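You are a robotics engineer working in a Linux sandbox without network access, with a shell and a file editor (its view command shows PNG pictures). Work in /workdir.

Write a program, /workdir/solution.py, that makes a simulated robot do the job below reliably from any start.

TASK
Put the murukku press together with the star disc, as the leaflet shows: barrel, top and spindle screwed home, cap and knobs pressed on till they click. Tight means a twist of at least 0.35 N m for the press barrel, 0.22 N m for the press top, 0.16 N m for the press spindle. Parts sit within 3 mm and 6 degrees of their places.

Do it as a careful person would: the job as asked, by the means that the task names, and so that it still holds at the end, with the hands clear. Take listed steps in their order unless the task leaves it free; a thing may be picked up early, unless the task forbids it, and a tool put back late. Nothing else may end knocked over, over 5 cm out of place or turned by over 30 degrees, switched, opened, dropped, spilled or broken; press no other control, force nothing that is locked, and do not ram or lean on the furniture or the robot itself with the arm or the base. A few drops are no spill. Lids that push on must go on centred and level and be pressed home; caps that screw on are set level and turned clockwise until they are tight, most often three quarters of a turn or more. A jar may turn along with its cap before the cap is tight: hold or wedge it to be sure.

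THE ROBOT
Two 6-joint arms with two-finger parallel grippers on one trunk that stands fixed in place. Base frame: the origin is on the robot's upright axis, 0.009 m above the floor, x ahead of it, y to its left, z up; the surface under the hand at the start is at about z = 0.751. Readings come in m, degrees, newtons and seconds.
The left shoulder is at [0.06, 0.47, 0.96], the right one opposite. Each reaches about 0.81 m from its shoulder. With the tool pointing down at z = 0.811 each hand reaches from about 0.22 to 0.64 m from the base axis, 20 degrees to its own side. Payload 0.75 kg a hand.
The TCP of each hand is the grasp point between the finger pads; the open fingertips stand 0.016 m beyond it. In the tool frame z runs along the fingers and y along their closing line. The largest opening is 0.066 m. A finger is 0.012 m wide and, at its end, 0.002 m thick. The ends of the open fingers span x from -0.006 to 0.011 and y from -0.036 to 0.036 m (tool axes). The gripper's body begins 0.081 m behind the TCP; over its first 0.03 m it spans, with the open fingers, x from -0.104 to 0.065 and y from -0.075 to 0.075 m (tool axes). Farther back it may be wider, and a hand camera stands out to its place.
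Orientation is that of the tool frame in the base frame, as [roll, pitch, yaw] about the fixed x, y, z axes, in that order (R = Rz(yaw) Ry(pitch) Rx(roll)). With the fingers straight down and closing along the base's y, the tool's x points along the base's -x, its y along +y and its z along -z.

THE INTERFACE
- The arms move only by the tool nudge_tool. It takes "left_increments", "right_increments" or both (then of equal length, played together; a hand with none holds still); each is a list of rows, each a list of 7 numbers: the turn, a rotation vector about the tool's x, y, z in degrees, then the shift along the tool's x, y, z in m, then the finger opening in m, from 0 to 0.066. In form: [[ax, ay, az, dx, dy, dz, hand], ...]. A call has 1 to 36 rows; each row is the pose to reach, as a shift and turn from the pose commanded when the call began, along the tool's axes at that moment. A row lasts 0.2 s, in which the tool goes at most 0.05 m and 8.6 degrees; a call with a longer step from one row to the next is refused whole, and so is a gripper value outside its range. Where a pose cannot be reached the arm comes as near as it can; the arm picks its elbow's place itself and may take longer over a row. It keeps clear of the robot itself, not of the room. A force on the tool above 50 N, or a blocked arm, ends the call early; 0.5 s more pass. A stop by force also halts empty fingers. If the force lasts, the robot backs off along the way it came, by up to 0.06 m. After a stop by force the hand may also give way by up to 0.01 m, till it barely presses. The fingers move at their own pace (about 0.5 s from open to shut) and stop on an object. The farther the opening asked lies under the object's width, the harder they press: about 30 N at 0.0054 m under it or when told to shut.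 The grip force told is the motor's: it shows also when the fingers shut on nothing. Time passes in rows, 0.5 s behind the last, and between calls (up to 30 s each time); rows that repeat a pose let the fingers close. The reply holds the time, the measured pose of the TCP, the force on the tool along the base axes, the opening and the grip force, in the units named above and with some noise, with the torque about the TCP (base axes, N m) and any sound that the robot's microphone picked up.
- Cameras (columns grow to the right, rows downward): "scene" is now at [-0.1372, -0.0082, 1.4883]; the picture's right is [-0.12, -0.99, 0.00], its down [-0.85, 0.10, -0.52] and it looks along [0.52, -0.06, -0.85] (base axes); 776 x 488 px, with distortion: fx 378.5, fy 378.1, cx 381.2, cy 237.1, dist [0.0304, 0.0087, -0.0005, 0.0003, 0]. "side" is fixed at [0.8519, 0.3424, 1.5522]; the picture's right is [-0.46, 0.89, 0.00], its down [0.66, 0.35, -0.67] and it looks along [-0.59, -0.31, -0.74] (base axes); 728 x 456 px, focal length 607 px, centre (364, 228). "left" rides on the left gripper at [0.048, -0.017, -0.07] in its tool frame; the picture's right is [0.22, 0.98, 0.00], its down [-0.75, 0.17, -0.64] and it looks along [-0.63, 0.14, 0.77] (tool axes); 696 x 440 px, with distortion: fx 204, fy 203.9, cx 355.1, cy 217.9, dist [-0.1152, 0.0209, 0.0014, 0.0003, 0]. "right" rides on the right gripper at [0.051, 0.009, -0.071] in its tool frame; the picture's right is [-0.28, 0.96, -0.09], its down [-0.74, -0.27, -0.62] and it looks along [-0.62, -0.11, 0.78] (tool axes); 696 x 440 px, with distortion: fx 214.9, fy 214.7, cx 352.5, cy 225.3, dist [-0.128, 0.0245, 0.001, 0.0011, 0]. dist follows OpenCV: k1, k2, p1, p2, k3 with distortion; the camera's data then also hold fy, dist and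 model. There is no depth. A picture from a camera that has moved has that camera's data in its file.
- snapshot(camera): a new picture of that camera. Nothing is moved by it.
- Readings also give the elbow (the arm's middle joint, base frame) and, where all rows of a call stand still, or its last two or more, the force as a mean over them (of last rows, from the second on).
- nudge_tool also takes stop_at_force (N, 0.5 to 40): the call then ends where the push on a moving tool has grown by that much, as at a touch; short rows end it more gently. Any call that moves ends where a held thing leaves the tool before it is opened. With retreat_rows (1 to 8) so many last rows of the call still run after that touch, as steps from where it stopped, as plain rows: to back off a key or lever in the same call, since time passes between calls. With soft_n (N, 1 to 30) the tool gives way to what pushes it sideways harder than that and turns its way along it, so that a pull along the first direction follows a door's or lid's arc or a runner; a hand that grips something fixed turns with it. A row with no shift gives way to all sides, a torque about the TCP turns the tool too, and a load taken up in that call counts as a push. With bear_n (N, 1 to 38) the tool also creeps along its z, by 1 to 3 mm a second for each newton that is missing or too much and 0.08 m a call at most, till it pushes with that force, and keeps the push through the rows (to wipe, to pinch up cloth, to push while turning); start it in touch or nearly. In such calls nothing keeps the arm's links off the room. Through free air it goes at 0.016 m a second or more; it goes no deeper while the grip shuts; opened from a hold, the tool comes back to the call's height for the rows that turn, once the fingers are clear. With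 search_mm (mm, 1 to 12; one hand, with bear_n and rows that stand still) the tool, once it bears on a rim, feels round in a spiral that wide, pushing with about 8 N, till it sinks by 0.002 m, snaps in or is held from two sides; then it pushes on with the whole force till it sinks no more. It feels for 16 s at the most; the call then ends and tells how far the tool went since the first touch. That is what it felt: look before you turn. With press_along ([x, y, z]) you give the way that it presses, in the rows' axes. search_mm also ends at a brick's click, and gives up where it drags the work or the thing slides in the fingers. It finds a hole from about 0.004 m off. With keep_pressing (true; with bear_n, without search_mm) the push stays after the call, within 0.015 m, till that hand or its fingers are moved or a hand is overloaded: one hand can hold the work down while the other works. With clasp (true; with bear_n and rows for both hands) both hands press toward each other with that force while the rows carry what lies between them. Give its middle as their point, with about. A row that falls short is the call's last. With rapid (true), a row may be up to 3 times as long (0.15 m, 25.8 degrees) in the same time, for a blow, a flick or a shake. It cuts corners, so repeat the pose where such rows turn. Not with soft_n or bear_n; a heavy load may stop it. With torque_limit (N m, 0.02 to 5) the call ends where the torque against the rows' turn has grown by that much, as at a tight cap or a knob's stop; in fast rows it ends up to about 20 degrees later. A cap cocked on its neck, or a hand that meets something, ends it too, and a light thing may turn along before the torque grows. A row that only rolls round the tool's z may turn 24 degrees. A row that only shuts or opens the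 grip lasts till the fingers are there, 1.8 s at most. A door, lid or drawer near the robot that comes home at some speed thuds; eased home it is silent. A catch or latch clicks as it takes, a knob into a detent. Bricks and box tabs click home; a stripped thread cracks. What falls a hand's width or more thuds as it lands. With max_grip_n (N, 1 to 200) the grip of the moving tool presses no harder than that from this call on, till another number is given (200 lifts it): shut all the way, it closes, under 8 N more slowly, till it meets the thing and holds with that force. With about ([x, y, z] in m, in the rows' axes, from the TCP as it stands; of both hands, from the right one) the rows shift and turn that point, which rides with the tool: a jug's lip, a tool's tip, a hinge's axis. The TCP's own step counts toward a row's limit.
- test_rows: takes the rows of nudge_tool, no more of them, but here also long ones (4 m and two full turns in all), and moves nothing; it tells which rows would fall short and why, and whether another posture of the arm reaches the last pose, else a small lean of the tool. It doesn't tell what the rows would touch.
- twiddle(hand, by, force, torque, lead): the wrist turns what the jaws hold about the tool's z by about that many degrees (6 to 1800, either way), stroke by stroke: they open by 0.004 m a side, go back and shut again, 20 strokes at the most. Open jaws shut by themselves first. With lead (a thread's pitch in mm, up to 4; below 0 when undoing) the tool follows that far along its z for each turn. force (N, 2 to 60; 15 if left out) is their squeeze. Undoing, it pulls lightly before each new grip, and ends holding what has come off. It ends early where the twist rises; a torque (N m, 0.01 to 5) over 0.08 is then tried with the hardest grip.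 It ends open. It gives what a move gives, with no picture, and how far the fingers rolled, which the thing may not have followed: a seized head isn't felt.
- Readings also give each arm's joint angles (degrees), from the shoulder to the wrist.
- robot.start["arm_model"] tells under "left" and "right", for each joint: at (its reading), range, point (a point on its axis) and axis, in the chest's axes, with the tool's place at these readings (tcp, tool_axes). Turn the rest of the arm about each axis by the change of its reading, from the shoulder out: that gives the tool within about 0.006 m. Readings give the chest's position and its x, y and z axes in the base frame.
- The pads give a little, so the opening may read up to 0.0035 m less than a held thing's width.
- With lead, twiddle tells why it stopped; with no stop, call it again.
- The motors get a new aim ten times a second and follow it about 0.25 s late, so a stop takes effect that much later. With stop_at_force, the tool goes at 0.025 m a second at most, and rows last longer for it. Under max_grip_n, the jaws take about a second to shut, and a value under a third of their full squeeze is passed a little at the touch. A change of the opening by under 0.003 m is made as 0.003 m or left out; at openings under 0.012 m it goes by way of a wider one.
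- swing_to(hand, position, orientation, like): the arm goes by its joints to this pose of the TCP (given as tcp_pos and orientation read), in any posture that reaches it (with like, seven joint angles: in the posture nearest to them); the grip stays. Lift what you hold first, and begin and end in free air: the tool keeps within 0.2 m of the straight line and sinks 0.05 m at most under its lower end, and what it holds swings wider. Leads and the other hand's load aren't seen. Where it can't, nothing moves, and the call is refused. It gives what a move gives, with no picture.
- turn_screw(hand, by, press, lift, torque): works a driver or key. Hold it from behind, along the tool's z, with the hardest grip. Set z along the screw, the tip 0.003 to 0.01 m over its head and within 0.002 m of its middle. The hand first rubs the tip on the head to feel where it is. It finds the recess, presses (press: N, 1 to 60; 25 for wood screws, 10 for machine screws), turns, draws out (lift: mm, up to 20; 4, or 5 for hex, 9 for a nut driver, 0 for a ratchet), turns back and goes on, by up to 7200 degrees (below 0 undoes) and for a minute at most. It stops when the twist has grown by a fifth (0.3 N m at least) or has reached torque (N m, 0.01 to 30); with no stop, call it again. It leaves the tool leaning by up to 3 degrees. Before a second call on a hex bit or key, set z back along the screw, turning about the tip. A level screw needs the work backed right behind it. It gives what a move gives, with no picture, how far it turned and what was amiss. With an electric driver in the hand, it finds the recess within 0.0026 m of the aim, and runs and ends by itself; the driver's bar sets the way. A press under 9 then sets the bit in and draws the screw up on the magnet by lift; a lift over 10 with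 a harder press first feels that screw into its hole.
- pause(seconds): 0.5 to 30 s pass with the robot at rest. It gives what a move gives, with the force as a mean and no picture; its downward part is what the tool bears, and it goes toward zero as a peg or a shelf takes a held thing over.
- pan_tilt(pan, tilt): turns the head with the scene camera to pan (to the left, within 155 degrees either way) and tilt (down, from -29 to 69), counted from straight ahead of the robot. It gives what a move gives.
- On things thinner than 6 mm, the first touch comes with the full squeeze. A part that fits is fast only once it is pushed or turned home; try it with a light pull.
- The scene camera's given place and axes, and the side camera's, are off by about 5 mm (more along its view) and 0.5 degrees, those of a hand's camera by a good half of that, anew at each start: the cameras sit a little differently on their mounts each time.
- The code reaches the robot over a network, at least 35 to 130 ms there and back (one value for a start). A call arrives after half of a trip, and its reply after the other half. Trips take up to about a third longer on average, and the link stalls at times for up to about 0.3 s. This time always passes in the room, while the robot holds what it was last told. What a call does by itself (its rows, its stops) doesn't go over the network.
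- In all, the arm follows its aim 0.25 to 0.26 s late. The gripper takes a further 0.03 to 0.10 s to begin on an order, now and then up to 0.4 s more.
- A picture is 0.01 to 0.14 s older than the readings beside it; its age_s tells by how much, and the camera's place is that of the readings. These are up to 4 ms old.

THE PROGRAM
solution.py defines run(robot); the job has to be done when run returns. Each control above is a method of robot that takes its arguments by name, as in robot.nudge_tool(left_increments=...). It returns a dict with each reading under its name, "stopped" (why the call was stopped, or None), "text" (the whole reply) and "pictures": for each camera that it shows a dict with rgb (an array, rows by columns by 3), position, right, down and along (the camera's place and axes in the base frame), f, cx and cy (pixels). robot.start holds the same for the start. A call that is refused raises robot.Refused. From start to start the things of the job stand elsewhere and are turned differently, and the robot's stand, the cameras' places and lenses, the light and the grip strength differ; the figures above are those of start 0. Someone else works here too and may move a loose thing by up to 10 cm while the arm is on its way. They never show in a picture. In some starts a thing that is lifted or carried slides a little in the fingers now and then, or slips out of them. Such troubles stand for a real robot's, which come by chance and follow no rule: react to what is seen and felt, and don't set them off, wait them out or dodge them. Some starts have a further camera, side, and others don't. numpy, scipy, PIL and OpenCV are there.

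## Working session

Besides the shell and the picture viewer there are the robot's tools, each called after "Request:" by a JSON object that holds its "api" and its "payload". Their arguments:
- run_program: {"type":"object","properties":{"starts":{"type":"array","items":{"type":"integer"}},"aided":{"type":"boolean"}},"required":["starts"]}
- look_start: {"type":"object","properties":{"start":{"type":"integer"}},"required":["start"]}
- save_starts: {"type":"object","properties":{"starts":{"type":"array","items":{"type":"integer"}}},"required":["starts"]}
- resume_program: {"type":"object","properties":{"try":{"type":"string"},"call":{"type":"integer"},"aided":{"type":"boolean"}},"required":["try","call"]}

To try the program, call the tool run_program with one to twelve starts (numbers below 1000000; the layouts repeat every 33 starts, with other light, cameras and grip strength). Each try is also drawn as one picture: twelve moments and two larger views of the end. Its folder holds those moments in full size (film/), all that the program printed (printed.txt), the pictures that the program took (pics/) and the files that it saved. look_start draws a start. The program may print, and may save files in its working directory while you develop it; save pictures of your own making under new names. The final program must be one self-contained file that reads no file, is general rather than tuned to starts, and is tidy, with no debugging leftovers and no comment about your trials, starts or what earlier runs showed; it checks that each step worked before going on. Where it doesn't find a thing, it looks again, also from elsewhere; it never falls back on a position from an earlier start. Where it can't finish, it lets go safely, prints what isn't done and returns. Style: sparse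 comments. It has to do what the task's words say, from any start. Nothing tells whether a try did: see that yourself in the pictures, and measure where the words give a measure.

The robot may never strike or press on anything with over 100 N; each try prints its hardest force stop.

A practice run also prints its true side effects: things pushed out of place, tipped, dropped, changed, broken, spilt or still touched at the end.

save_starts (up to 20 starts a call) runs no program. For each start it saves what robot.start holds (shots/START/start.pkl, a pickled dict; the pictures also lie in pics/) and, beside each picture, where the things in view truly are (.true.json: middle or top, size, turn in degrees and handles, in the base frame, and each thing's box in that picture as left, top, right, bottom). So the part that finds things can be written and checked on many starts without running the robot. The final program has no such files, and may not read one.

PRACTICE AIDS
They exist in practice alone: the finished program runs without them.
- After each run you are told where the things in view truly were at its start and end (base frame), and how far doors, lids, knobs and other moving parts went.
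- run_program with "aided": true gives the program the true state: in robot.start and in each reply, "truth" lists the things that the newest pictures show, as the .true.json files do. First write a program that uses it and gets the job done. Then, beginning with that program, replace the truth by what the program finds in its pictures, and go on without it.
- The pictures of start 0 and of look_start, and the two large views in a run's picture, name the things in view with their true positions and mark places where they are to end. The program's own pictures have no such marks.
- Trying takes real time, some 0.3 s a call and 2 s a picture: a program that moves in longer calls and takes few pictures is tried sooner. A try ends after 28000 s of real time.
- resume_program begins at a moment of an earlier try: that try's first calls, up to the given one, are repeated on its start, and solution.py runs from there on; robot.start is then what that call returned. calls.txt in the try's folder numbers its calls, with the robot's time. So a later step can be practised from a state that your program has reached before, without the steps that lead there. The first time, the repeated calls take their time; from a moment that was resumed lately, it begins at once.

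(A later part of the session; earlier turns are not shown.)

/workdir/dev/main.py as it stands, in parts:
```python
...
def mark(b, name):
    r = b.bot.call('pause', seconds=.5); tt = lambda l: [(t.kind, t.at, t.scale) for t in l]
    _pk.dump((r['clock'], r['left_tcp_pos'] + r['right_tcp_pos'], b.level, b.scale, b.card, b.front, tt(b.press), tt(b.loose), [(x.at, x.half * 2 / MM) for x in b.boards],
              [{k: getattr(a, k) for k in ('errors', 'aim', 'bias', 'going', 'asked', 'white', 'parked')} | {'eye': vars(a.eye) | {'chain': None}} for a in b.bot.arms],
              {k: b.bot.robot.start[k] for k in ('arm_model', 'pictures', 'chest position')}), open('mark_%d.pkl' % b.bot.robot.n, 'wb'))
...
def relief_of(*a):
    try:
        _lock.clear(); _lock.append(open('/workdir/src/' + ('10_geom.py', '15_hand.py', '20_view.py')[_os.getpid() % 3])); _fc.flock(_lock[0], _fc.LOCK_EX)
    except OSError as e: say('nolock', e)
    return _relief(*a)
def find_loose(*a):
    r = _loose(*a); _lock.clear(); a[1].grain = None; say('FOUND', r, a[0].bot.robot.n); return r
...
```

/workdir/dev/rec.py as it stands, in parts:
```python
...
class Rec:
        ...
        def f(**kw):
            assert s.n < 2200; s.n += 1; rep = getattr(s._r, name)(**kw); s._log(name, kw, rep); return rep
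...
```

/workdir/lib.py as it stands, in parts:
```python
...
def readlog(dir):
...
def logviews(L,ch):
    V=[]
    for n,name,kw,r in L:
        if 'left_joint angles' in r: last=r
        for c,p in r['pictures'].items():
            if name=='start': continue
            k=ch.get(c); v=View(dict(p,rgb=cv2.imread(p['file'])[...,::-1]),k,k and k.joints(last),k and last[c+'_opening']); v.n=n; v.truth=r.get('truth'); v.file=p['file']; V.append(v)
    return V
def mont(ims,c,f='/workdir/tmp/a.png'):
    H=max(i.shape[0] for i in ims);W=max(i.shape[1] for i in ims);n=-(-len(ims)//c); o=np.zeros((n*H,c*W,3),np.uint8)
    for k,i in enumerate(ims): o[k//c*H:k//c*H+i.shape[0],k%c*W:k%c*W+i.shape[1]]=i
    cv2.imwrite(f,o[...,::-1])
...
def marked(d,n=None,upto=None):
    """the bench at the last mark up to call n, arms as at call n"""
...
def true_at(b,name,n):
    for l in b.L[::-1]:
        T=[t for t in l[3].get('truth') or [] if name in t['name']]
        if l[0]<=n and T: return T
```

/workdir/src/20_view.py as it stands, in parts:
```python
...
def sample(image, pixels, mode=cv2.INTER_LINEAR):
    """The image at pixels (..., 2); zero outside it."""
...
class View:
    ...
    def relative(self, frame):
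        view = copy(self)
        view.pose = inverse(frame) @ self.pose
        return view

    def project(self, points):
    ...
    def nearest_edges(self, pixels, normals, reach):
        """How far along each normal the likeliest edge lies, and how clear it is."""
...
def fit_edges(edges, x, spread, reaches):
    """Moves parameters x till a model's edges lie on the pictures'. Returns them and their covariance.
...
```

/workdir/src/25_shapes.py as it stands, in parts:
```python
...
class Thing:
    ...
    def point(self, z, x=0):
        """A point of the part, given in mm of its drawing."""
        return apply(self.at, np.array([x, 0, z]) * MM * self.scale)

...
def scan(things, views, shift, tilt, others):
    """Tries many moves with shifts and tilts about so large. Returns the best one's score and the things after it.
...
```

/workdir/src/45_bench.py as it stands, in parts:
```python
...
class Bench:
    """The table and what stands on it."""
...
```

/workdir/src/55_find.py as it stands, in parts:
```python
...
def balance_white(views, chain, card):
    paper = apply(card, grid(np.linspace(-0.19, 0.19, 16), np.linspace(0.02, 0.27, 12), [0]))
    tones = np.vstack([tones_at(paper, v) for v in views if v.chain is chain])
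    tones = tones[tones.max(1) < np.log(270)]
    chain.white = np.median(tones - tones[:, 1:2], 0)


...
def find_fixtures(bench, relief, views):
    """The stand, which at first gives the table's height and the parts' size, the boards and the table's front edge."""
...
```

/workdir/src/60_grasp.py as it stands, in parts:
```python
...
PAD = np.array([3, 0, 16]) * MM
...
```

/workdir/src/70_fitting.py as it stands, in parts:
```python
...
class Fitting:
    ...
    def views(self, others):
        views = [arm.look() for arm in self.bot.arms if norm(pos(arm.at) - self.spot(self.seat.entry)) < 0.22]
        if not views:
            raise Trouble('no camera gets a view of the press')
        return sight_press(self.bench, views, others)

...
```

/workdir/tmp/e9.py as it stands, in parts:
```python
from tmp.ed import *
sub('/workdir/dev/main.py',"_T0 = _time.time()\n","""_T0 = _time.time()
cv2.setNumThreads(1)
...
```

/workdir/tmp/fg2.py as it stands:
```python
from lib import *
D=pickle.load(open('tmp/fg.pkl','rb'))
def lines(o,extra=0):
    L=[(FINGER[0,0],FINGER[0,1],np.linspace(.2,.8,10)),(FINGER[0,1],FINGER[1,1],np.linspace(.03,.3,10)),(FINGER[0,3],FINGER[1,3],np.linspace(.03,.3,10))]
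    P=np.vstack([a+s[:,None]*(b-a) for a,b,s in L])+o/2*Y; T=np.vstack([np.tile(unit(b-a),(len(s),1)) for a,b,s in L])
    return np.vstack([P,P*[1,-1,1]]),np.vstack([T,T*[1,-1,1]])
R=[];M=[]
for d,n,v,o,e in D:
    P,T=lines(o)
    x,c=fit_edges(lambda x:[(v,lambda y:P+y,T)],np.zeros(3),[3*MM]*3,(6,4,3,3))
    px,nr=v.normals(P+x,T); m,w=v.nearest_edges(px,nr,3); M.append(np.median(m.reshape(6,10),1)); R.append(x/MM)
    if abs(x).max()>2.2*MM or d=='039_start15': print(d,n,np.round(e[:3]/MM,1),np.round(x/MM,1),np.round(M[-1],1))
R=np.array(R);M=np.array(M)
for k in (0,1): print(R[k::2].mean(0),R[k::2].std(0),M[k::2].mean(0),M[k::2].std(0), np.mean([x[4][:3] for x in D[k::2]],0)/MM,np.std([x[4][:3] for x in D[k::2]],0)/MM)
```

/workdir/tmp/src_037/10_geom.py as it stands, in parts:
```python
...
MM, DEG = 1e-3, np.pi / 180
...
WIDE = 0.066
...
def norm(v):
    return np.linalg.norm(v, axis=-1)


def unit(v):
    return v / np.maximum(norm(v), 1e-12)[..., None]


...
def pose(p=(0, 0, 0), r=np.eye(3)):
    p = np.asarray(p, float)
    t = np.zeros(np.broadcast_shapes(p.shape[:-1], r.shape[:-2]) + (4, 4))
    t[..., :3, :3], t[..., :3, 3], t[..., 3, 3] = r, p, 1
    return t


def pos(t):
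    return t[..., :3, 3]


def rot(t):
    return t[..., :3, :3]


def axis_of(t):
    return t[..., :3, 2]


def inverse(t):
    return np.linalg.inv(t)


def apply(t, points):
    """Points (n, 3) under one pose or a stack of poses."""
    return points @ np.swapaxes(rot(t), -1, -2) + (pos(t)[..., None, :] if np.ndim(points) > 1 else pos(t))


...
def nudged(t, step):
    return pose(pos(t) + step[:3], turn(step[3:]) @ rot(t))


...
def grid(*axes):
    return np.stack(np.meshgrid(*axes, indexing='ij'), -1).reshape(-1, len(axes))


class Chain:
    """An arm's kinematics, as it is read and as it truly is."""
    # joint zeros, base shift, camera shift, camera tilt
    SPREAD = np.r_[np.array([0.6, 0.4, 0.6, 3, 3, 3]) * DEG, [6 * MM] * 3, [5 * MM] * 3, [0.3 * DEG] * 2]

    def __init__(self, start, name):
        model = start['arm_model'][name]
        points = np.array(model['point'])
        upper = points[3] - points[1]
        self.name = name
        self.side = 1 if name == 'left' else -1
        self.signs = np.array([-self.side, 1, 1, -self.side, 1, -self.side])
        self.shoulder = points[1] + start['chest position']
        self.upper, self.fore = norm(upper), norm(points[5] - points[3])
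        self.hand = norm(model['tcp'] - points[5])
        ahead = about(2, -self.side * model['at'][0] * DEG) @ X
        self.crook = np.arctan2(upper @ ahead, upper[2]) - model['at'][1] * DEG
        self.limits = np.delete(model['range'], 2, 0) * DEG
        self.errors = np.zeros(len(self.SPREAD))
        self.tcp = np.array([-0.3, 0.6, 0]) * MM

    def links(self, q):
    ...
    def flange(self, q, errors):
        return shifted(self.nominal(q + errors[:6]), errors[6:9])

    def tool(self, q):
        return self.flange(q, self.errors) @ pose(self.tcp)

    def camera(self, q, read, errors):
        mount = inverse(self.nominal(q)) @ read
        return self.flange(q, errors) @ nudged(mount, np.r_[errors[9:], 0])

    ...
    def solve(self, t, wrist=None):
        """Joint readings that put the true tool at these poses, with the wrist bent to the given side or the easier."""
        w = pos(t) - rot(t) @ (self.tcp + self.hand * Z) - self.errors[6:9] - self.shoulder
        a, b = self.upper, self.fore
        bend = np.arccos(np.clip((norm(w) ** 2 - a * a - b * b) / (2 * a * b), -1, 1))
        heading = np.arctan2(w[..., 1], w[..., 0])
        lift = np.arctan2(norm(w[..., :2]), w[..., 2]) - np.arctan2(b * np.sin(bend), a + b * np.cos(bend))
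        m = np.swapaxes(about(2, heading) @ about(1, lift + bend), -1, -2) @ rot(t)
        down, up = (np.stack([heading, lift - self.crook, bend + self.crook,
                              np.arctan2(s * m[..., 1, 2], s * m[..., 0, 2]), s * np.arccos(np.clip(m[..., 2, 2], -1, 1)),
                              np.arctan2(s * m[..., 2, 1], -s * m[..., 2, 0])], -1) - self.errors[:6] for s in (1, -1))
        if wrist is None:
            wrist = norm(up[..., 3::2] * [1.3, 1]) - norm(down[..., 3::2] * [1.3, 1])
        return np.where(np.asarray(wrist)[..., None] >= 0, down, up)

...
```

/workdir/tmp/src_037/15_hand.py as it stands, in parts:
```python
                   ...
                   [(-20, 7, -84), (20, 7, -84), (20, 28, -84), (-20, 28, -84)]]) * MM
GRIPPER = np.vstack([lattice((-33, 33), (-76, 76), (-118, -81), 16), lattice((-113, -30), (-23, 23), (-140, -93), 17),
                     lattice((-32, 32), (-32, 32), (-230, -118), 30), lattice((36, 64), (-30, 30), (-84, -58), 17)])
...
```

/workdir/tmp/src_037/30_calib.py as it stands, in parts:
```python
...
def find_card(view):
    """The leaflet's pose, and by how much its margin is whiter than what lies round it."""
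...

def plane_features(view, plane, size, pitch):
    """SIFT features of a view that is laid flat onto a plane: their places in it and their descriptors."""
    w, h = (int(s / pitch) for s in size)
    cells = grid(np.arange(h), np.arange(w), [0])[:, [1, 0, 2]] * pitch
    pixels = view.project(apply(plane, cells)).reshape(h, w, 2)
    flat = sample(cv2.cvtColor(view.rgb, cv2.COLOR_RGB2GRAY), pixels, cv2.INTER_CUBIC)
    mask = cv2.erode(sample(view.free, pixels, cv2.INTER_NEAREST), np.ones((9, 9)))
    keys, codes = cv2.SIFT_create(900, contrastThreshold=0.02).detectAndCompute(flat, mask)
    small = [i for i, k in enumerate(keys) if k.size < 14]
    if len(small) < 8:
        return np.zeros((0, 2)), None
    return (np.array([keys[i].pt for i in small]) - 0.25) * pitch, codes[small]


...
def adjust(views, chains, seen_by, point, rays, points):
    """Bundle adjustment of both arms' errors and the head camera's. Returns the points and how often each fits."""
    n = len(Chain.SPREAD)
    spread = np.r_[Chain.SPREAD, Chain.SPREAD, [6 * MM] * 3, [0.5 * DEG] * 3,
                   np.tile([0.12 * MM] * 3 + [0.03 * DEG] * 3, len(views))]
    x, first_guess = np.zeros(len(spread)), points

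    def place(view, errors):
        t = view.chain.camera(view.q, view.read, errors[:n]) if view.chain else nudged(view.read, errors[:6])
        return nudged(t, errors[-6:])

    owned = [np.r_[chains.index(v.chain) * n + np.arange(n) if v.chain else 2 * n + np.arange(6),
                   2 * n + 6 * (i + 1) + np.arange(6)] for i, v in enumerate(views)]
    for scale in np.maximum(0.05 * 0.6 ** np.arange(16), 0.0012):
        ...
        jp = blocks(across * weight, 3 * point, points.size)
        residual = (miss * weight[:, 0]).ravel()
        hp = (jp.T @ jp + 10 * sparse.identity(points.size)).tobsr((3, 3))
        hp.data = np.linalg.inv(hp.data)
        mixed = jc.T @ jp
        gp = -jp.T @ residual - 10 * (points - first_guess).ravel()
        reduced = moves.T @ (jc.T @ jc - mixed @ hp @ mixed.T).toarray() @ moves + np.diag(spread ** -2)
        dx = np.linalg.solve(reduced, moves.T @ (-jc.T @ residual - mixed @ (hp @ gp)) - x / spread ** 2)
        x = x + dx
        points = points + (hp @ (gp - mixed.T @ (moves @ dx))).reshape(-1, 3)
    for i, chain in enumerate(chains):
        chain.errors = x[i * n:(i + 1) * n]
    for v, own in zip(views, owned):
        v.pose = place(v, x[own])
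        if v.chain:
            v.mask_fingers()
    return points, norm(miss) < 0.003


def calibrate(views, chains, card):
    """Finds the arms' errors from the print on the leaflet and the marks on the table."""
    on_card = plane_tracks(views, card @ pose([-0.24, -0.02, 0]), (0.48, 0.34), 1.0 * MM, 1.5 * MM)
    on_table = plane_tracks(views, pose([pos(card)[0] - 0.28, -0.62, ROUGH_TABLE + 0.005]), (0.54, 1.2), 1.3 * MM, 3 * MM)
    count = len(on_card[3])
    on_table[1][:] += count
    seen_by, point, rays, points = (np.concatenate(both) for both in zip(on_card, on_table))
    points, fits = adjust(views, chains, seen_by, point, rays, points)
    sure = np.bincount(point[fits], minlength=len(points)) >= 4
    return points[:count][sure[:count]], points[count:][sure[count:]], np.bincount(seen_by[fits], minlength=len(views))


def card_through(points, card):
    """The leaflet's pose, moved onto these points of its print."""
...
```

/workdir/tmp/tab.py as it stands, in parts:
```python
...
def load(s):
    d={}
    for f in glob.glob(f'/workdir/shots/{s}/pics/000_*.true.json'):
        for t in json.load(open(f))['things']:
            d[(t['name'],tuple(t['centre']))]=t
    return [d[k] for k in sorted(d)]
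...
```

```bash
cd /workdir && cat > tmp/fg3.py <<'E'
from lib import *
C=pickle.load(open('tmp/ld.pkl','rb')); R={}
for c in C:
    V=c['views']; s,(f,)=scan([c['ref']],V,2.5*MM,3*DEG,c['press'])
    R.setdefault(c['kind'],[]).append((apply(inverse(c['tool']),f.point(c['hold']))-PAD)/MM)
for k in R: print(k,np.median(R[k],0),np.std(R[k],0))
D=pickle.load(open('tmp/fg.pkl','rb'))
exec(open('tmp/fg2.py').read().split('R=[]')[0].split("'rb'))")[1])
bad=0
for d,n,v,o,e in D:
    P,T=lines(o); ref=fit_edges(lambda x:[(v,lambda y:P+y,T)],np.zeros(3),[3*MM]*3,(6,4,3,3))[0]
    for k in range(6):
        x0=ref+np.random.randn(3)*2*MM+axis_of(v.pose)*np.random.randn()*5*MM
        x=fit_edges(lambda x:[(v,lambda y:P+y,T)],x0,[8*MM]*3,(16,12,8,5,3,3))[0]
        if norm(x-ref)>.4*MM: bad+=1; print(d,n,(x0-ref)/MM,(x-ref)/MM)
print(bad)
E
./py tmp/fg3.py | tail -32
```

```text
disc [ 0.81 -0.59 -3.92] [0.46 0.21 0.4 ]
barrel [ 0.32 -0.4  -9.03] [0.46 0.4  0.78]
piston [ 0.7  -0.68 -5.87] [0.31 0.4  0.5 ]
top [ 0.18 -0.44 -3.43] [0.62 0.11 0.77]
spindle [ 0.41 -0.95 -3.1 ] [1.2  0.36 1.04]
handle [ 1.07 -0.79 -1.9 ] [0.55 0.22 0.78]
cap [-0.09 -0.17 -1.95] [0.12 0.12 0.99]
knob [ 0.2  -0.65 -3.12] [0.9  0.27 1.92]
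035_start0 left [-3.96  1.08 -0.82] [-1.35  0.03  0.05]
037_start16 left [-2.49  1.09  6.21] [1.33 0.09 0.05]
037_start16 left [ 4.28  1.89 -5.78] [1.34 0.08 0.03]
037_start16 left [ 0.83 -1.33  1.05] [1.34 0.08 0.02]
037_start16 left [-1.03  0.1   6.59] [1.32 0.08 0.04]
037_start16 left [ 0.6  -2.43 -5.31] [1.33 0.08 0.03]
037_start16 left [ 0.22  2.05 -6.52] [1.31 0.08 0.03]
037_start16 right [ 3.53  1.94 -5.43] [ 1.27  0.05 -0.05]
039_start13 left [-5.75  3.96  4.46] [-2.38  0.06  0.04]
039_start13 left [-6.46  2.55 -0.04] [ -8.92  -0.24 -11.64]
039_start19 left [-6.88  3.35  2.88] [ -8.96  -0.3  -11.92]
039_start19 right [-6.17 -0.9   2.  ] [ -8.32   0.15 -12.83]
039_start3 left [ 9.04  1.05 -5.98] [ 1.65 -1.72 -2.9 ]
039_start3 left [ 3.19 -4.76 -1.86] [ 1.64 -1.72 -2.89]
039_start3 left [ 4.18 -4.85 -6.68] [ 1.64 -1.72 -2.9 ]
039_start3 left [ 1.81  2.02 -2.37] [ 1.64 -1.72 -2.88]
039_start3 left [-4.84 -4.53  7.04] [ 1.62 -1.72 -2.87]
039_start3 left [-0.86  0.86  1.51] [ 1.63 -1.72 -2.88]
039_start3 right [-7.32 -3.68  6.04] [ -8.72  -0.08 -11.46]
19
```

```bash
cd /workdir && cat > tmp/fg4.py <<'E'
from lib import *
D=pickle.load(open('tmp/fg.pkl','rb'))
def fingers(eye,grey,o,OUT,x0):
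    rim = np.linspace(OUT[:-1], OUT[1:], 14)[2:-2].reshape(-1, 3) + o / 2 * Y
    along = np.tile(unit(np.diff(OUT, axis=0)), (10, 1))
    rim = np.vstack([rim, rim * [1, -1, 1]])
    normals = eye.normals(rim, np.vstack([along, along * [-1, 1, -1]]))[1]
    best = x0
    for step, reach in ((1.5, 2.5), (0.4, 1.2), (0.1, 1)):
        tries = best + grid(*[np.arange(-10, 11)] * 3) * step * MM
        pixels = eye.project(rim + tries[:, None])
        sc=(sample(grey, pixels - reach * normals) - sample(grey, pixels + reach * normals))*SG
        best = tries[sc.sum(1).argmax()]
    return best,sc.mean(1).max(),rim,normals
OUT=np.array([(15.6, 2.45, -6), (9, 0, 16), (-1.3, 0.6, 16), (-10, 9.3, -8.5)])*MM
for SG in (1,):
  R=[];M=[];bad=0
  for d,n,v,o,e in D:
    g=np.float32(v.rgb.mean(2)); x,s,rim,nr=fingers(v,g,o,OUT,np.zeros(3))
    x2=fingers(v,g,o,OUT,x+np.random.randn(3)*2*MM+axis_of(v.pose)*np.random.randn()*5*MM)[0]
    if norm(x-x2)>.3*MM: print('bad',d,n,(x2-x)/MM)
    x=x+np.array([-.3,.6,0])*MM; R.append(x/MM); m,w=v.nearest_edges(v.project(rim+x2),nr,2); M.append(np.median(m.reshape(2,10,3),1).ravel())
    if abs(x).max()>1.0*MM: print(d,n,np.round(x/MM,1),round(s,1))
  R=np.array(R);M=np.array(M)
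  for k in (0,1): print(np.median(R[k::2],0),R[k::2].std(0),M[k::2].mean(0),M[k::2].std(0))
E
./py tmp/fg4.py | tail -22
```

```text
bad 035_start0 left [ 1.82  1.44 -7.06]
035_start0 left [-3.1 -1.4  8. ] 37.9
036_start0 left [-1.3  0.3  1.3] 36.0
037_start16 left [-0.9  0.1  1.3] 29.9
037_start16 right [-1.1 -0.   1.3] 30.1
037_start6 left [-0.6 -0.3  1.3] 27.8
038_start7 left [-0.6 -0.   1.2] 27.6
038_start8 left [-0.8  0.1  1.2] 39.5
038_start8 right [ 1.   2.2 -2.5] 28.0
038_start9 right [-1.1 -0.   0.6] 31.3
039_start12 left [-0.1 -0.2  1.1] 37.5
039_start15 left [ 0.7 -2.1 -3.1] 27.6
039_start15 right [-0.6 -0.  -1.7] 32.2
039_start3 left [ 0.1 -1.7 -1.2] 32.0
bad 039_start40 left [-0.93  1.6   3.22]
039_start40 left [ 0.3 -1.7 -1.9] 29.5
039_start49 left [ 1.3 -1.5 -2.7] 28.7
039_start49 right [-0.7 -0.2  1. ] 25.8
[-0.2  -0.15  0.7 ] [0.78 0.68 1.88] [ 0.39  0.08 -0.97 -0.97 -0.16 -1.12] [0.49 0.07 1.22 0.87 0.26 0.91]
[-0.5   0.1   0.65] [0.43 0.45 0.8 ] [-1.02 -0.09 -0.62  0.19  0.06 -0.9 ] [1.03 0.26 0.94 0.27 0.13 1.23]
```

```bash
cd /workdir && cat > tmp/fg5.py <<'E'
from lib import *
D=pickle.load(open('tmp/fg.pkl','rb'))
OUT=np.array([(15.6, 2.45, -6), (9, 0, 16), (-1.3, 0.6, 16), (-10, 9.3, -8.5)])*MM
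ims=[]
for d,n,v,o,e in D:
  if (d[4:],n[0]) in (('start49','l'),('start40','l'),('start0','l'),('start15','r')) or (d,n)==('038_start8','right'):
    for s in (1,-1):
        P=(OUT+o/2*Y)*[1,s,1]+np.array([.3,-.6,0])*MM; u=v.project(P); c=u.mean(0); k=4.2
        M=np.array([[k,0,165-k*c[0]],[0,k,165-k*c[1]]]); im=cv2.warpAffine(np.uint8(np.clip(v.rgb*1.6,0,255)),M,(330,330),flags=cv2.INTER_CUBIC)
        for q in v.project(np.linspace(P[:-1],P[1:],14).reshape(-1,3))*k+M[:,2]: cv2.circle(im,tuple(np.int32(q+.5).tolist()),1,(255,0,0))
        ims.append(im)
mont(ims,4)
E
./py tmp/fg5.py
```

```text
(no output)
```

View /workdir/tmp/a.png

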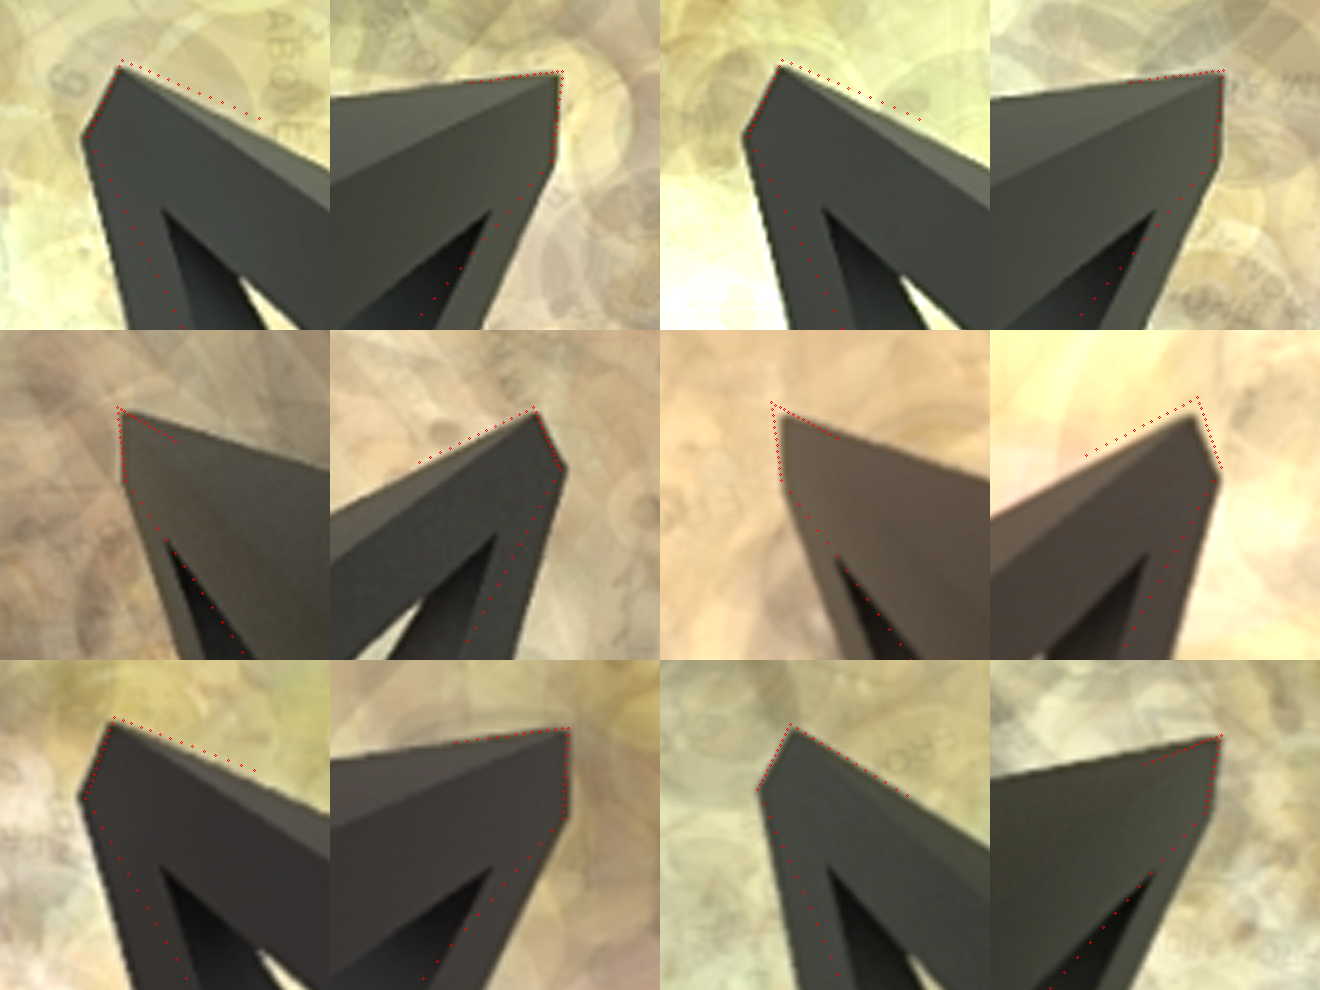

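```bash
cd /workdir && cat > tmp/fg6.py <<'E'
from lib import *
from scipy.optimize import minimize
exec(open('tmp/fg4.py').read().split('OUT=np')[0]); SG=1
def out(p): return np.array([(p[0],p[1],-4),(p[2],p[6],16),(p[3],p[7],16),(p[4],p[5],-8)])*MM
p=np.array([14,0,9,-1,-8,9,0,.3]); G=[np.float32(x[2].rgb.mean(2)) for x in D]; XS=[np.array([.3,-.6,0])*MM]*len(D)
def score(p,k):
    O=out(p); s=0
    for (d,n,eye,o,e),g,x in zip(D,G,XS):
        rim = np.linspace(O[:-1], O[1:], 14)[2:-2].reshape(-1, 3) + o / 2 * Y; along = np.tile(unit(np.diff(O, axis=0)), (10, 1)); rim = np.vstack([rim, rim * [1, -1, 1]])
        px,nr=eye.normals(rim+x, np.vstack([along, along * [-1, 1, -1]])); s+=np.mean([(sample(g,px-j*nr)-sample(g,px+j*nr)).mean() for j in (k,k/2)])
    return -s/len(D)
for it,k in enumerate((4,2,1.5)):
    p=minimize(score,p,args=(k,),method='Powell',options=dict(xtol=.02,maxfev=700)).x
    XS=np.array([fingers(v,g,o,out(p),np.zeros(3))[0] for (d,n,v,o,e),g in zip(D,G)]); R=XS/MM+[-.3,.6,0]; XS=XS-np.median(R,0)*MM
    print(p,score(p,1.5),[(np.median(R[k::2],0),R[k::2].std(0)) for k in (0,1)])
for (d,n,v,o,e),g,r in zip(D,G,R):
    x2=fingers(v,g,o,out(p),np.random.randn(3)*2*MM+axis_of(v.pose)*np.random.randn()*5*MM)[0]/MM+[-.3,.6,0]
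    if abs(r).max()>.9 or norm(x2-r)>.3: print(d,n,r,x2)
E
./py tmp/fg6.py | tail -22
```

```text
[ 11.99  11.96   8.5   -1.7  -11.72   3.17   0.05   0.11] -56.34821 [(array([ 0.1 , -0.05,  0.25]), array([0.21, 0.37, 0.54])), (array([-0.1,  0.1,  0.1]), array([0.2 , 0.25, 0.59]))]
[ 11.81  12.09   8.81  -1.57 -11.57   3.03   0.05   0.01] -57.1699 [(array([ 0.1, -0.1, -0. ]), array([0.21, 0.36, 0.55])), (array([-0.1 ,  0.15, -0.05]), array([0.18, 0.24, 0.59]))]
[ 11.53  12.83   8.83  -1.59 -10.84   2.68   0.07  -0.  ] -57.452652 [(array([ 0.1, -0.1,  0. ]), array([0.23, 0.36, 0.54])), (array([-0.1 ,  0.15, -0.05]), array([0.18, 0.23, 0.62]))]
039_start15 right [ 0.   0.3 -2.7] [-0.05  0.22 -2.55]
039_start3 left [ 0.5 -1.7 -1.9] [ 0.43 -1.69 -1.85]
039_start3 right [ 0.4  0.1 -1.1] [ 0.46  0.12 -1.22]
```

```bash
cd /workdir && sed -i 's/p=np.array(\[14,0,9,-1,-8,9,0,.3\])/p=np.array([18.2,-1.5,8.8,-1.6,-9,6,0,0])/; s/method=.Powell.,options=dict(xtol=.02,maxfev=700)/method="Powell",bounds=[(x-3,x+3) for x in p[:2]]+[(x-.6,x+.6) for x in p[2:4]]+[(x-3,x+3) for x in p[4:6]]+[(-.01,.01)]*2,options=dict(xtol=.02,maxfev=700)/' tmp/fg6.py && ./py tmp/fg6.py | tail -22
```

```text
[ 15.57   1.5    8.37  -1.49 -11.98   3.29  -0.    -0.  ] -51.47962 [(array([ 0.15, -0.1 ,  0.15]), array([0.27, 0.37, 0.56])), (array([-0.05,  0.1 , -0.1 ]), array([0.24, 0.22, 0.64]))]
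[ 14.26   4.49   8.76  -1.64 -11.02   2.8   -0.    -0.  ] -53.7144 [(array([ 0.2, -0.1,  0. ]), array([0.26, 0.34, 0.5 ])), (array([ 0. ,  0.2, -0.1]), array([0.2 , 0.24, 0.6 ]))]
[ 13.49   7.47   8.65  -1.49 -10.31   2.44  -0.    -0.  ] -55.798866 [(array([ 0.1 , -0.2 , -0.05]), array([0.26, 0.36, 0.5 ])), (array([-0.1,  0.2, -0.1]), array([0.18, 0.24, 0.59]))]
039_start15 right [ 0.1  0.3 -2.6] [ 0.18  0.34 -2.65]
039_start3 left [ 0.6 -1.8 -1.8] [ 0.56 -1.84 -1.89]
039_start3 right [ 0.4  0.1 -1.3] [ 0.34  0.19 -1.22]
```

```bash
cd /workdir && cp -r src tmp/src039 && cat > tmp/e13.py <<'E'
from tmp.ed import *
sub('10', "[6 * MM] * 3, [5 * MM] * 3, [0.3 * DEG] * 2]", "[6 * MM] * 3, [0.25 * MM] * 3, [0.3 * DEG] * 2]")
sub('10', """        self.errors = np.zeros(len(self.SPREAD))
        self.tcp = np.array([-0.3, 0.6, 0]) * MM
""", """        self.errors, self.askew = np.zeros(len(self.SPREAD)), np.zeros(3)
""")
sub('10', "return self.flange(q, self.errors) @ pose(self.tcp)", "return self.flange(q, self.errors)")
sub('10', "return self.flange(q, errors) @ nudged(mount, np.r_[errors[9:], 0])", "return self.flange(q, errors) @ nudged(pose(self.askew), np.r_[errors[9:], 0]) @ mount")
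sub('10', "rot(t) @ (self.tcp + self.hand * Z)", "self.hand * axis_of(t)")
sub('15', "GRIPPER = ", """# The outline of its end, as the hand's camera sees it.
FINGERTIP = np.array([(11.5, 12.8, -4), (8.8, 0, 16), (-1.6, 0, 16), (-10.8, 2.7, -8)]) * MM
GRIPPER = """)
sub('30', "def plane_features(", '''def sight_fingers(chain, views):
    """Finds where the hand's camera truly sits, by the outline of its own open fingers."""
    eye, grey = views[0].relative(chain.tool(views[0].q)), np.float32(sum(view.rgb.mean(2) for view in views))
    rim = np.linspace(FINGERTIP[:-1], FINGERTIP[1:], 14)[2:-2].reshape(-1, 3) + WIDE / 2 * Y
    rim, along = np.vstack([rim, rim * [1, -1, 1]]), np.tile(unit(np.diff(FINGERTIP, axis=0)), (10, 1))
    normals, best = eye.normals(rim, np.vstack([along, along * [-1, 1, -1]]))[1], np.zeros(3)
    for step, reach in ((1.5, 2.5), (0.4, 1.2), (0.1, 1)):
        tries = best + grid(*[np.arange(-10, 11)] * 3) * step * MM
        pixels = eye.project(rim + tries[:, None])
        best = tries[(sample(grey, pixels - reach * normals) - sample(grey, pixels + reach * normals)).sum(1).argmax()]
    chain.askew = chain.askew + chain.errors[9:12] - best


def plane_features(''')
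sub('30', '''marks on the table."""
''', '''marks on the table."""
    for chain in chains:
        sight_fingers(chain, [view for view in views if view.chain is chain])
''')
sub('dev/main.py', "('errors', 'aim',", "('errors', 'askew', 'aim',")
E
PYTHONPATH=. python tmp/e13.py; cat > tmp/cal2.py <<'E'
from lib import *
import glob
for d in sys.argv[1:]:
    L=readlog('runs/'+d); st=L[0][3]; ch={n:Chain(st,n) for n in('left','right')}
    V=logviews(L[:93],ch)[:29]; card=find_card(V[0])[0]; r=calibrate(V,list(ch.values()),card)
    b=Bench(None); b.card=card_through(r[0],card); b.unseen=0
    for c in ch.values(): balance_white(V[1:],c,b.card)
    rel=relief_of(b,V[1:]); find_fixtures(b,rel,V[1:]); ok=find_loose(b,rel,V[1:]); b.L=L
    old=marked(d,min(int(f.split('_')[-1][:-4]) for f in glob.glob('runs/%s/mark_*'%d))); o=[]
    for B in (old,b):
        E=[]
        for t in B.press+B.loose:
            nm={'stand':'press stand','disc':'star disc','top':'press top','piston':'piston','cap':'spindle cap','knob':'knob','barrel':'barrel'}.get(t.kind)
            if nm and true_at(b,nm,92): c=min(true_at(b,nm,92),key=lambda x:norm(t.middle-x['centre']))['centre']; E.append((t.middle,c)) if norm(t.middle-c)<.03 else 0
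        E=np.array(E); A,C=E[:,0]-E[:,0].mean(0),E[:,1]-E[:,1].mean(0); R=Rotation.align_vectors(C,A)[0]
        o.append('scale %.3f rms %.2f tilt %.2f dz %s'%(B.scale,np.sqrt((norm(R.apply(A)-C)**2).mean())/MM,norm(R.as_rotvec()[:2])/DEG,np.round(np.ptp((A-C)[:,2])/MM,1)))
    print(d,ok,'true %.3f'%(true_at(b,'press stand',92)[0]['size'][0]/.15),' -> '.join(o),[np.round(c.errors[9:12]/MM,1) for c in ch.values()],flush=True)
E
(./py tmp/cal2.py 039_start{15,3,8,10,12,13} > tmp/o1 2>&1 &  ./py tmp/cal2.py 039_start{14,18,19,40,37,49} > tmp/o2 2>&1; wait); cat tmp/o1 tmp/o2 | sed 's/array//g'
```

```text
039_start15 False true 0.953 scale 0.930 rms 2.87 tilt 1.32 dz 6.0 -> scale 0.929 rms 3.29 tilt 0.37 dz 7.4 [([-0.4, -0.1, -0.1]), ([-0.4, -0.1, -1.2])]
039_start3 True true 1.007 scale 1.009 rms 0.71 tilt 0.15 dz 2.3 -> scale 1.008 rms 0.63 tilt 0.13 dz 2.1 [([ 0. , -1.1, -0.6]), ([ 0.1,  0.1, -0.3])]
039_start8 True true 0.993 scale 0.992 rms 1.00 tilt 0.43 dz 3.1 -> scale 0.992 rms 0.84 tilt 0.48 dz 2.5 [([-0. , -0.3, -0. ]), ([-0.1,  0.2,  0. ])]
039_start10 True true 0.980 scale 0.976 rms 0.72 tilt 0.26 dz 2.0 -> scale 0.976 rms 0.71 tilt 0.22 dz 2.1 [([ 0.3, -0.1,  0.1]), ([-0.2,  0.3, -0. ])]
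039_start12 True true 1.027 scale 1.027 rms 0.49 tilt 0.34 dz 4.1 -> scale 1.027 rms 0.48 tilt 0.33 dz 4.0 [([ 0.1, -0.3,  0.3]), ([-0. , -0.3,  0. ])]
039_start13 True true 0.987 scale 0.983 rms 0.59 tilt 0.24 dz 1.7 -> scale 0.983 rms 0.58 tilt 0.24 dz 1.8 [([0.1, 0. , 0.1]), ([0.1, 0.2, 0.2])]
039_start14 True true 0.967 scale 0.968 rms 0.64 tilt 0.14 dz 1.3 -> scale 0.968 rms 0.72 tilt 0.12 dz 1.6 [([ 0.2, -0. ,  0.2]), ([-0.1,  0.2,  0. ])]
039_start18 True true 0.973 scale 0.972 rms 0.59 tilt 0.88 dz 3.3 -> scale 0.972 rms 0.58 tilt 0.88 dz 3.3 [([ 0.1,  0. , -0.2]), ([0.2, 0.2, 0.1])]
039_start19 True true 1.000 scale 1.000 rms 0.92 tilt 0.50 dz 2.8 -> scale 1.000 rms 1.51 tilt 0.45 dz 5.6 [([0.5, 0.2, 0.1]), ([0. , 0.3, 0.1])]
039_start40 True true 0.973 scale 0.976 rms 0.70 tilt 0.39 dz 2.4 -> scale 0.975 rms 0.70 tilt 0.43 dz 2.6 [([ 0.1, -0.2,  0.4]), ([ 0.1,  0.5, -0. ])]
039_start37 True true 1.013 scale 1.013 rms 0.68 tilt 0.50 dz 2.2 -> scale 1.013 rms 0.69 tilt 0.50 dz 2.2 [([ 0. , -0.1,  0.1]), ([-0. ,  0.2,  0.1])]
039_start49 True true 1.040 scale 1.040 rms 0.66 tilt 0.35 dz 2.1 -> scale 1.040 rms 0.64 tilt 0.34 dz 2.0 [([ 0.3,  0.4, -0.1]), ([-0.1, -0.2,  0. ])]
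```

```bash
cd /workdir && cat > tmp/cal3.py <<'E'
from lib import *
import lib
src=open('src/30_calib.py').read().replace("    for i, chain in enumerate(chains):\n        chain.errors","    DBG[:]=[x/spread,seen_by,norm(miss),point,points]\n    for i, chain in enumerate(chains):\n        chain.errors")
lib.DBG=DBG=[]; exec(src,vars(lib))
np.set_printoptions(precision=1)
for d in sys.argv[1:]:
    L=readlog('runs/'+d); st=L[0][3]; ch={n:Chain(st,n) for n in('left','right')}
    V=logviews(L[:93],ch)[:29]; card=find_card(V[0])[0]; r=lib.calibrate(V,list(ch.values()),card)
    x,sb,miss,point,P=DBG; print(d,'card',np.round(pos(card),3),len(r[0]),len(r[1])); print(x[:14],x[14:28],x[28:34]); print('view dev',norm(x[34:].reshape(-1,6)))
    print('seen',np.bincount(sb)); print('fit ',r[2]); print('med',np.array([np.median(miss[sb==k]) for k in range(29)])*1e3)
E
./py tmp/cal3.py 039_start15 039_start3 039_start13
```

```text
039_start15 card [ 0.6 -0.   0.8] 513 144
[ 0.8  0.4  0.6 -0.5 -0.5 -0.4  0.4 -0.4  0.  -1.6 -0.4 -0.6 -0.2  0.2] [-1.  -0.1  0.3  0.4 -0.6 -0.2 -0.5  0.  -0.9 -1.4 -0.2 -4.7 -0.2 -0.2] [ 2.1 -0.6 -1.9  0.2  0.1 -0.1]
view dev [0.1 2.2 1.1 2.2 1.3 0.8 1.  1.6 1.  1.9 0.9 1.1 2.  1.4 0.6 1.4 3.2 1.2 2.  1.8 1.1 6.2 1.1 9.6 5.7 4.9 4.9 3.9 3.2]
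seen [235 348  80 113 362 212 425 454 239 324 285 358 309 329 303 129  62 138  37  36  74 128  42 189 171 252 143 232 312]
fit  [227 315  65  91 333 196 383 418 214 291 260 326 264 297 281 125  57 132  31  34  67 108  37 157 131 232 127 206 287]
med [0.6 0.7 1.3 1.  0.6 0.7 0.8 0.6 0.7 0.7 0.7 0.7 0.9 0.8 0.6 0.7 0.8 0.8 0.8 1.2 0.9 0.8 0.6 1.2 0.9 0.7 1.1 1.1 0.6]
039_start3 card [0.5 0.1 0.8] 603 131
[-0.3  0.3 -0.4 -0.9 -1.2 -0.2 -0.3  0.5 -0.9  0.1 -4.3 -2.4  0.4 -0.3] [ 0.8 -0.1  0.2 -1.2  0.1 -1.1  0.2  0.1 -0.8  0.3  0.4 -1.1  0.5  0.8] [ 0.7 -0.6 -0.4  0.7 -0.9 -1.1]
view dev [ 0.1  2.2  6.8  7.3  3.1 16.2  2.6  1.8  2.3  2.9  4.2  2.1  2.1  6.1  3.1  0.8  0.   0.8  0.9  1.   0.7  1.   0.3  0.6  0.9  0.3  0.5  1.   0.6]
seen [325 195 423 501 377 394 342 261 462 336 487 311 358 341 463  33   0  31  71  83  86  46  77  91  80  97 149 121 141]
fit  [321 183 383 460 341 326 316 235 420 316 444 291 330 312 429  29   0  30  67  76  79  43  71  83  73  89 135 115 125]
med [0.7 0.8 0.8 0.7 0.8 1.2 0.7 0.7 0.7 0.7 0.7 0.7 0.7 0.7 0.7 1.2 nan 0.5 0.7 0.7 0.7 0.8 0.7 0.7 0.9 0.9 0.7 0.6 0.7]
039_start13 card [ 0.6 -0.   0.8] 731 150
[-0.9  0.3  0.4  0.5 -0.4  0.2 -0.  -0.3 -0.5  0.2  0.2  0.3 -0.3  0.2] [ 0.3  0.9 -0.5 -0.2 -0.  -0.   0.1 -0.1 -0.5  0.3  0.9  0.9 -0.2 -0. ] [ 0.4  0.2  0.4  0.3 -0.3  0.3]
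view dev [0.  0.3 1.  0.9 0.6 1.1 0.9 0.9 0.6 0.5 1.5 0.5 0.8 1.3 0.7 0.6 0.4 0.2 0.5 0.2 0.4 0.6 0.3 1.1 1.5 0.9 1.  0.9 0.6]
seen [415 192 244  97 412 518 431 444 320 302 313 491 355 605 320  97 127  39 123  83  59 123  82 307 255 345 329 229 331]
fit  [408 166 226  90 391 496 395 414 288 279 302 469 329 586 303  94 121  38 118  82  51 115  72 286 233 315 301 208 310]
med [0.7 0.9 0.9 0.7 0.6 0.5 0.6 0.5 0.7 0.6 0.6 0.6 0.5 0.5 0.6 0.6 0.7 0.7 0.7 0.6 0.9 0.6 1.  0.6 0.7 0.6 0.6 0.7 0.7]
numpy/_core/fromnumeric.py:3860: RuntimeWarning: Mean of empty slice.
  return _methods._mean(a, axis=axis, dtype=dtype,
numpy/_core/_methods.py:144: RuntimeWarning: invalid value encountered in scalar divide
  ret = ret.dtype.type(ret / rcount)
```

```bash
cd /workdir && cat > tmp/q.py <<'E'
from lib import *
for d,k in (('039_start3',5),('039_start15',23),('039_start15',21)):
    L=readlog('runs/'+d); S=[i for i,l in enumerate(L) if l[1]=='snapshot']; i=S[k]; c=L[i][2]['camera']
    for l in L[i-4:i+1]:
        r=l[3]; print(l[0],l[1],r.get('clock'),r.get(c+'_joint angles'),r.get(c+'_tcp_pos'),r.get(c+'_wrist_force'),r.get('stopped'),[(p['position'],p['age_s']) for p in r['pictures'].values()])
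E
./py tmp/q.py; PYTHONPATH=. python - <<'E'
from tmp.ed import *
sub('30', """    spread = np.r_[Chain.SPREAD, Chain.SPREAD, [6 * MM] * 3, [0.5 * DEG] * 3,
                   np.tile([0.12 * MM] * 3 + [0.03 * DEG] * 3, len(views))]
""", """    jitter = np.tile([0.12 * MM] * 3 + [0.03 * DEG] * 3, (len(views), 1))
    spread = np.r_[Chain.SPREAD, Chain.SPREAD, [6 * MM] * 3, [0.5 * DEG] * 3, jitter.ravel()]
""")
sub('30', """        x = x + dx
""", """        x = x + dx
        astray = norm(x[-jitter.size:].reshape(-1, 6) / jitter)
        spread[-jitter.size:] = (jitter * np.clip(astray / 2.5, 1, 100)[:, None]).ravel()
""")
E
sed -i 's/DBG\[:\]=\[x\/spread,/DBG[:]=[x\/np.r_[spread[:34],jitter.ravel()],/' tmp/cal3.py; ./py tmp/cal3.py 039_start15 039_start3 2>&1 | grep -v 'seen\|^fit\|^med\|nix\|ret'; ./py tmp/cal2.py 039_start15 039_start19
```

```text
16 pause 17.7 [26.0, 36.9, 0.0, 54.8, -12.2, 108.7, -53.5] [0.4894, 0.3053, 0.9722] [-14.6, 7.3, -4.1] None []
17 snapshot None None None None None [(array([0.48, 0.32, 1.06]), 0.029)]
18 swing_to 19.6 [27.3, 48.0, 0.0, 33.9, 14.0, 105.3, 29.5] [0.5131, 0.1841, 0.9661] [-15.2, 8.6, -4.2] None []
19 pause 20.7 [27.4, 48.3, 0.0, 33.4, 14.1, 105.4, 29.8] [0.514, 0.1825, 0.9655] [-17.1, 9.9, -5.4] None []
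20 snapshot None None None None None [(array([0.48, 0.17, 1.05]), 0.039)]
71 pause 73.2 [5.5, 35.7, 0.0, 59.3, -6.2, 105.8, -67.8] [0.511, -0.4475, 0.9572] [12.4, 1.4, -0.2] None []
72 snapshot None None None None None [(array([ 0.51, -0.48,  1.04]), 0.03)]
73 swing_to 74.7 [17.2, 47.8, 0.0, 37.7, 18.5, 111.9, -24.1] [0.5212, -0.2662, 0.9595] [-21.4, -6.1, -5.7] None []
74 pause 75.8 [17.2, 47.9, 0.0, 37.4, 18.6, 112.0, -23.9] [0.5214, -0.2655, 0.96] [-21.6, -6.7, -5.7] None []
75 snapshot None None None None None [(array([ 0.5 , -0.31,  1.04]), 0.022)]
65 pause 66.8 [1.4, 22.1, 0.0, 76.8, -0.8, 97.4, -76.3] [0.4685, -0.4624, 0.9778] [13.3, -0.8, 1.9] None []
66 snapshot None None None None None [(array([ 0.46, -0.51,  1.06]), 0.042)]
67 swing_to 68.9 [3.6, 44.2, 0.0, 40.5, 18.2, 95.3, 13.7] [0.6048, -0.3737, 0.9717] [-19.2, -1.4, -5.0] None []
68 pause 70.0 [3.6, 44.2, 0.0, 40.5, 18.3, 95.1, 14.0] [0.6056, -0.3736, 0.9717] [-15.3, -1.1, -3.6] None []
69 snapshot None None None None None [(array([ 0.56, -0.37,  1.05]), 0.033)]
039_start15 card [ 0.6 -0.   0.8] 521 147
[ 0.7  0.4  0.7 -0.5 -0.5 -0.4  0.4 -0.2 -0.2 -1.2 -0.5 -0.4 -0.1  0.3] [-0.9  0.3  0.3  0.4 -0.6 -0.3 -0.2 -0.5 -0.6 -0.1  0.1 -0.2  0.  -0.1] [ 1.7 -0.3 -1.8  0.   0.1 -0.2]
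view dev [ 0.1  2.1  0.6  1.2  1.2  0.8  1.3  1.8  0.9  1.4  1.   0.4  1.6  0.8  0.7  0.6  0.5  0.5  0.8  0.6  0.4  0.7  0.9  0.5 35.3 41.1 44.7 45.1 32. ]
039_start3 card [0.5 0.1 0.8] 607 129
[ 0.   1.  -1.  -0.9 -1.2 -0.1 -0.5  0.3 -0.7 -0.1 -0.6 -0.1  0.1  0.1] [ 0.6 -0.1  0.2 -1.2  0.1 -1.1  0.2  0.2 -0.9  0.5  0.4 -1.1  0.5  0.8] [ 0.8 -0.5 -0.4  0.8 -0.9 -1.2]
view dev [ 0.1  0.8  6.6  3.6  1.5 35.4  1.7  1.9  1.7  1.2  2.5  2.   1.6  4.2  2.9  0.8  0.   0.9  0.9  1.   0.7  1.   0.3  0.7  0.9  0.3  0.5  1.1  0.7]
039_start15 False true 0.953 scale 0.930 rms 2.87 tilt 1.32 dz 6.0 -> scale 0.932 rms 1.68 tilt 0.74 dz 3.2 [array([-0.3, -0.1, -0.1]), array([-0. ,  0. , -0.1])]
039_start19 True true 1.000 scale 1.000 rms 0.92 tilt 0.50 dz 2.8 -> scale 1.000 rms 1.52 tilt 0.43 dz 5.9 [array([0.4, 0.2, 0.1]), array([-0. ,  0.3, -0. ])]
```

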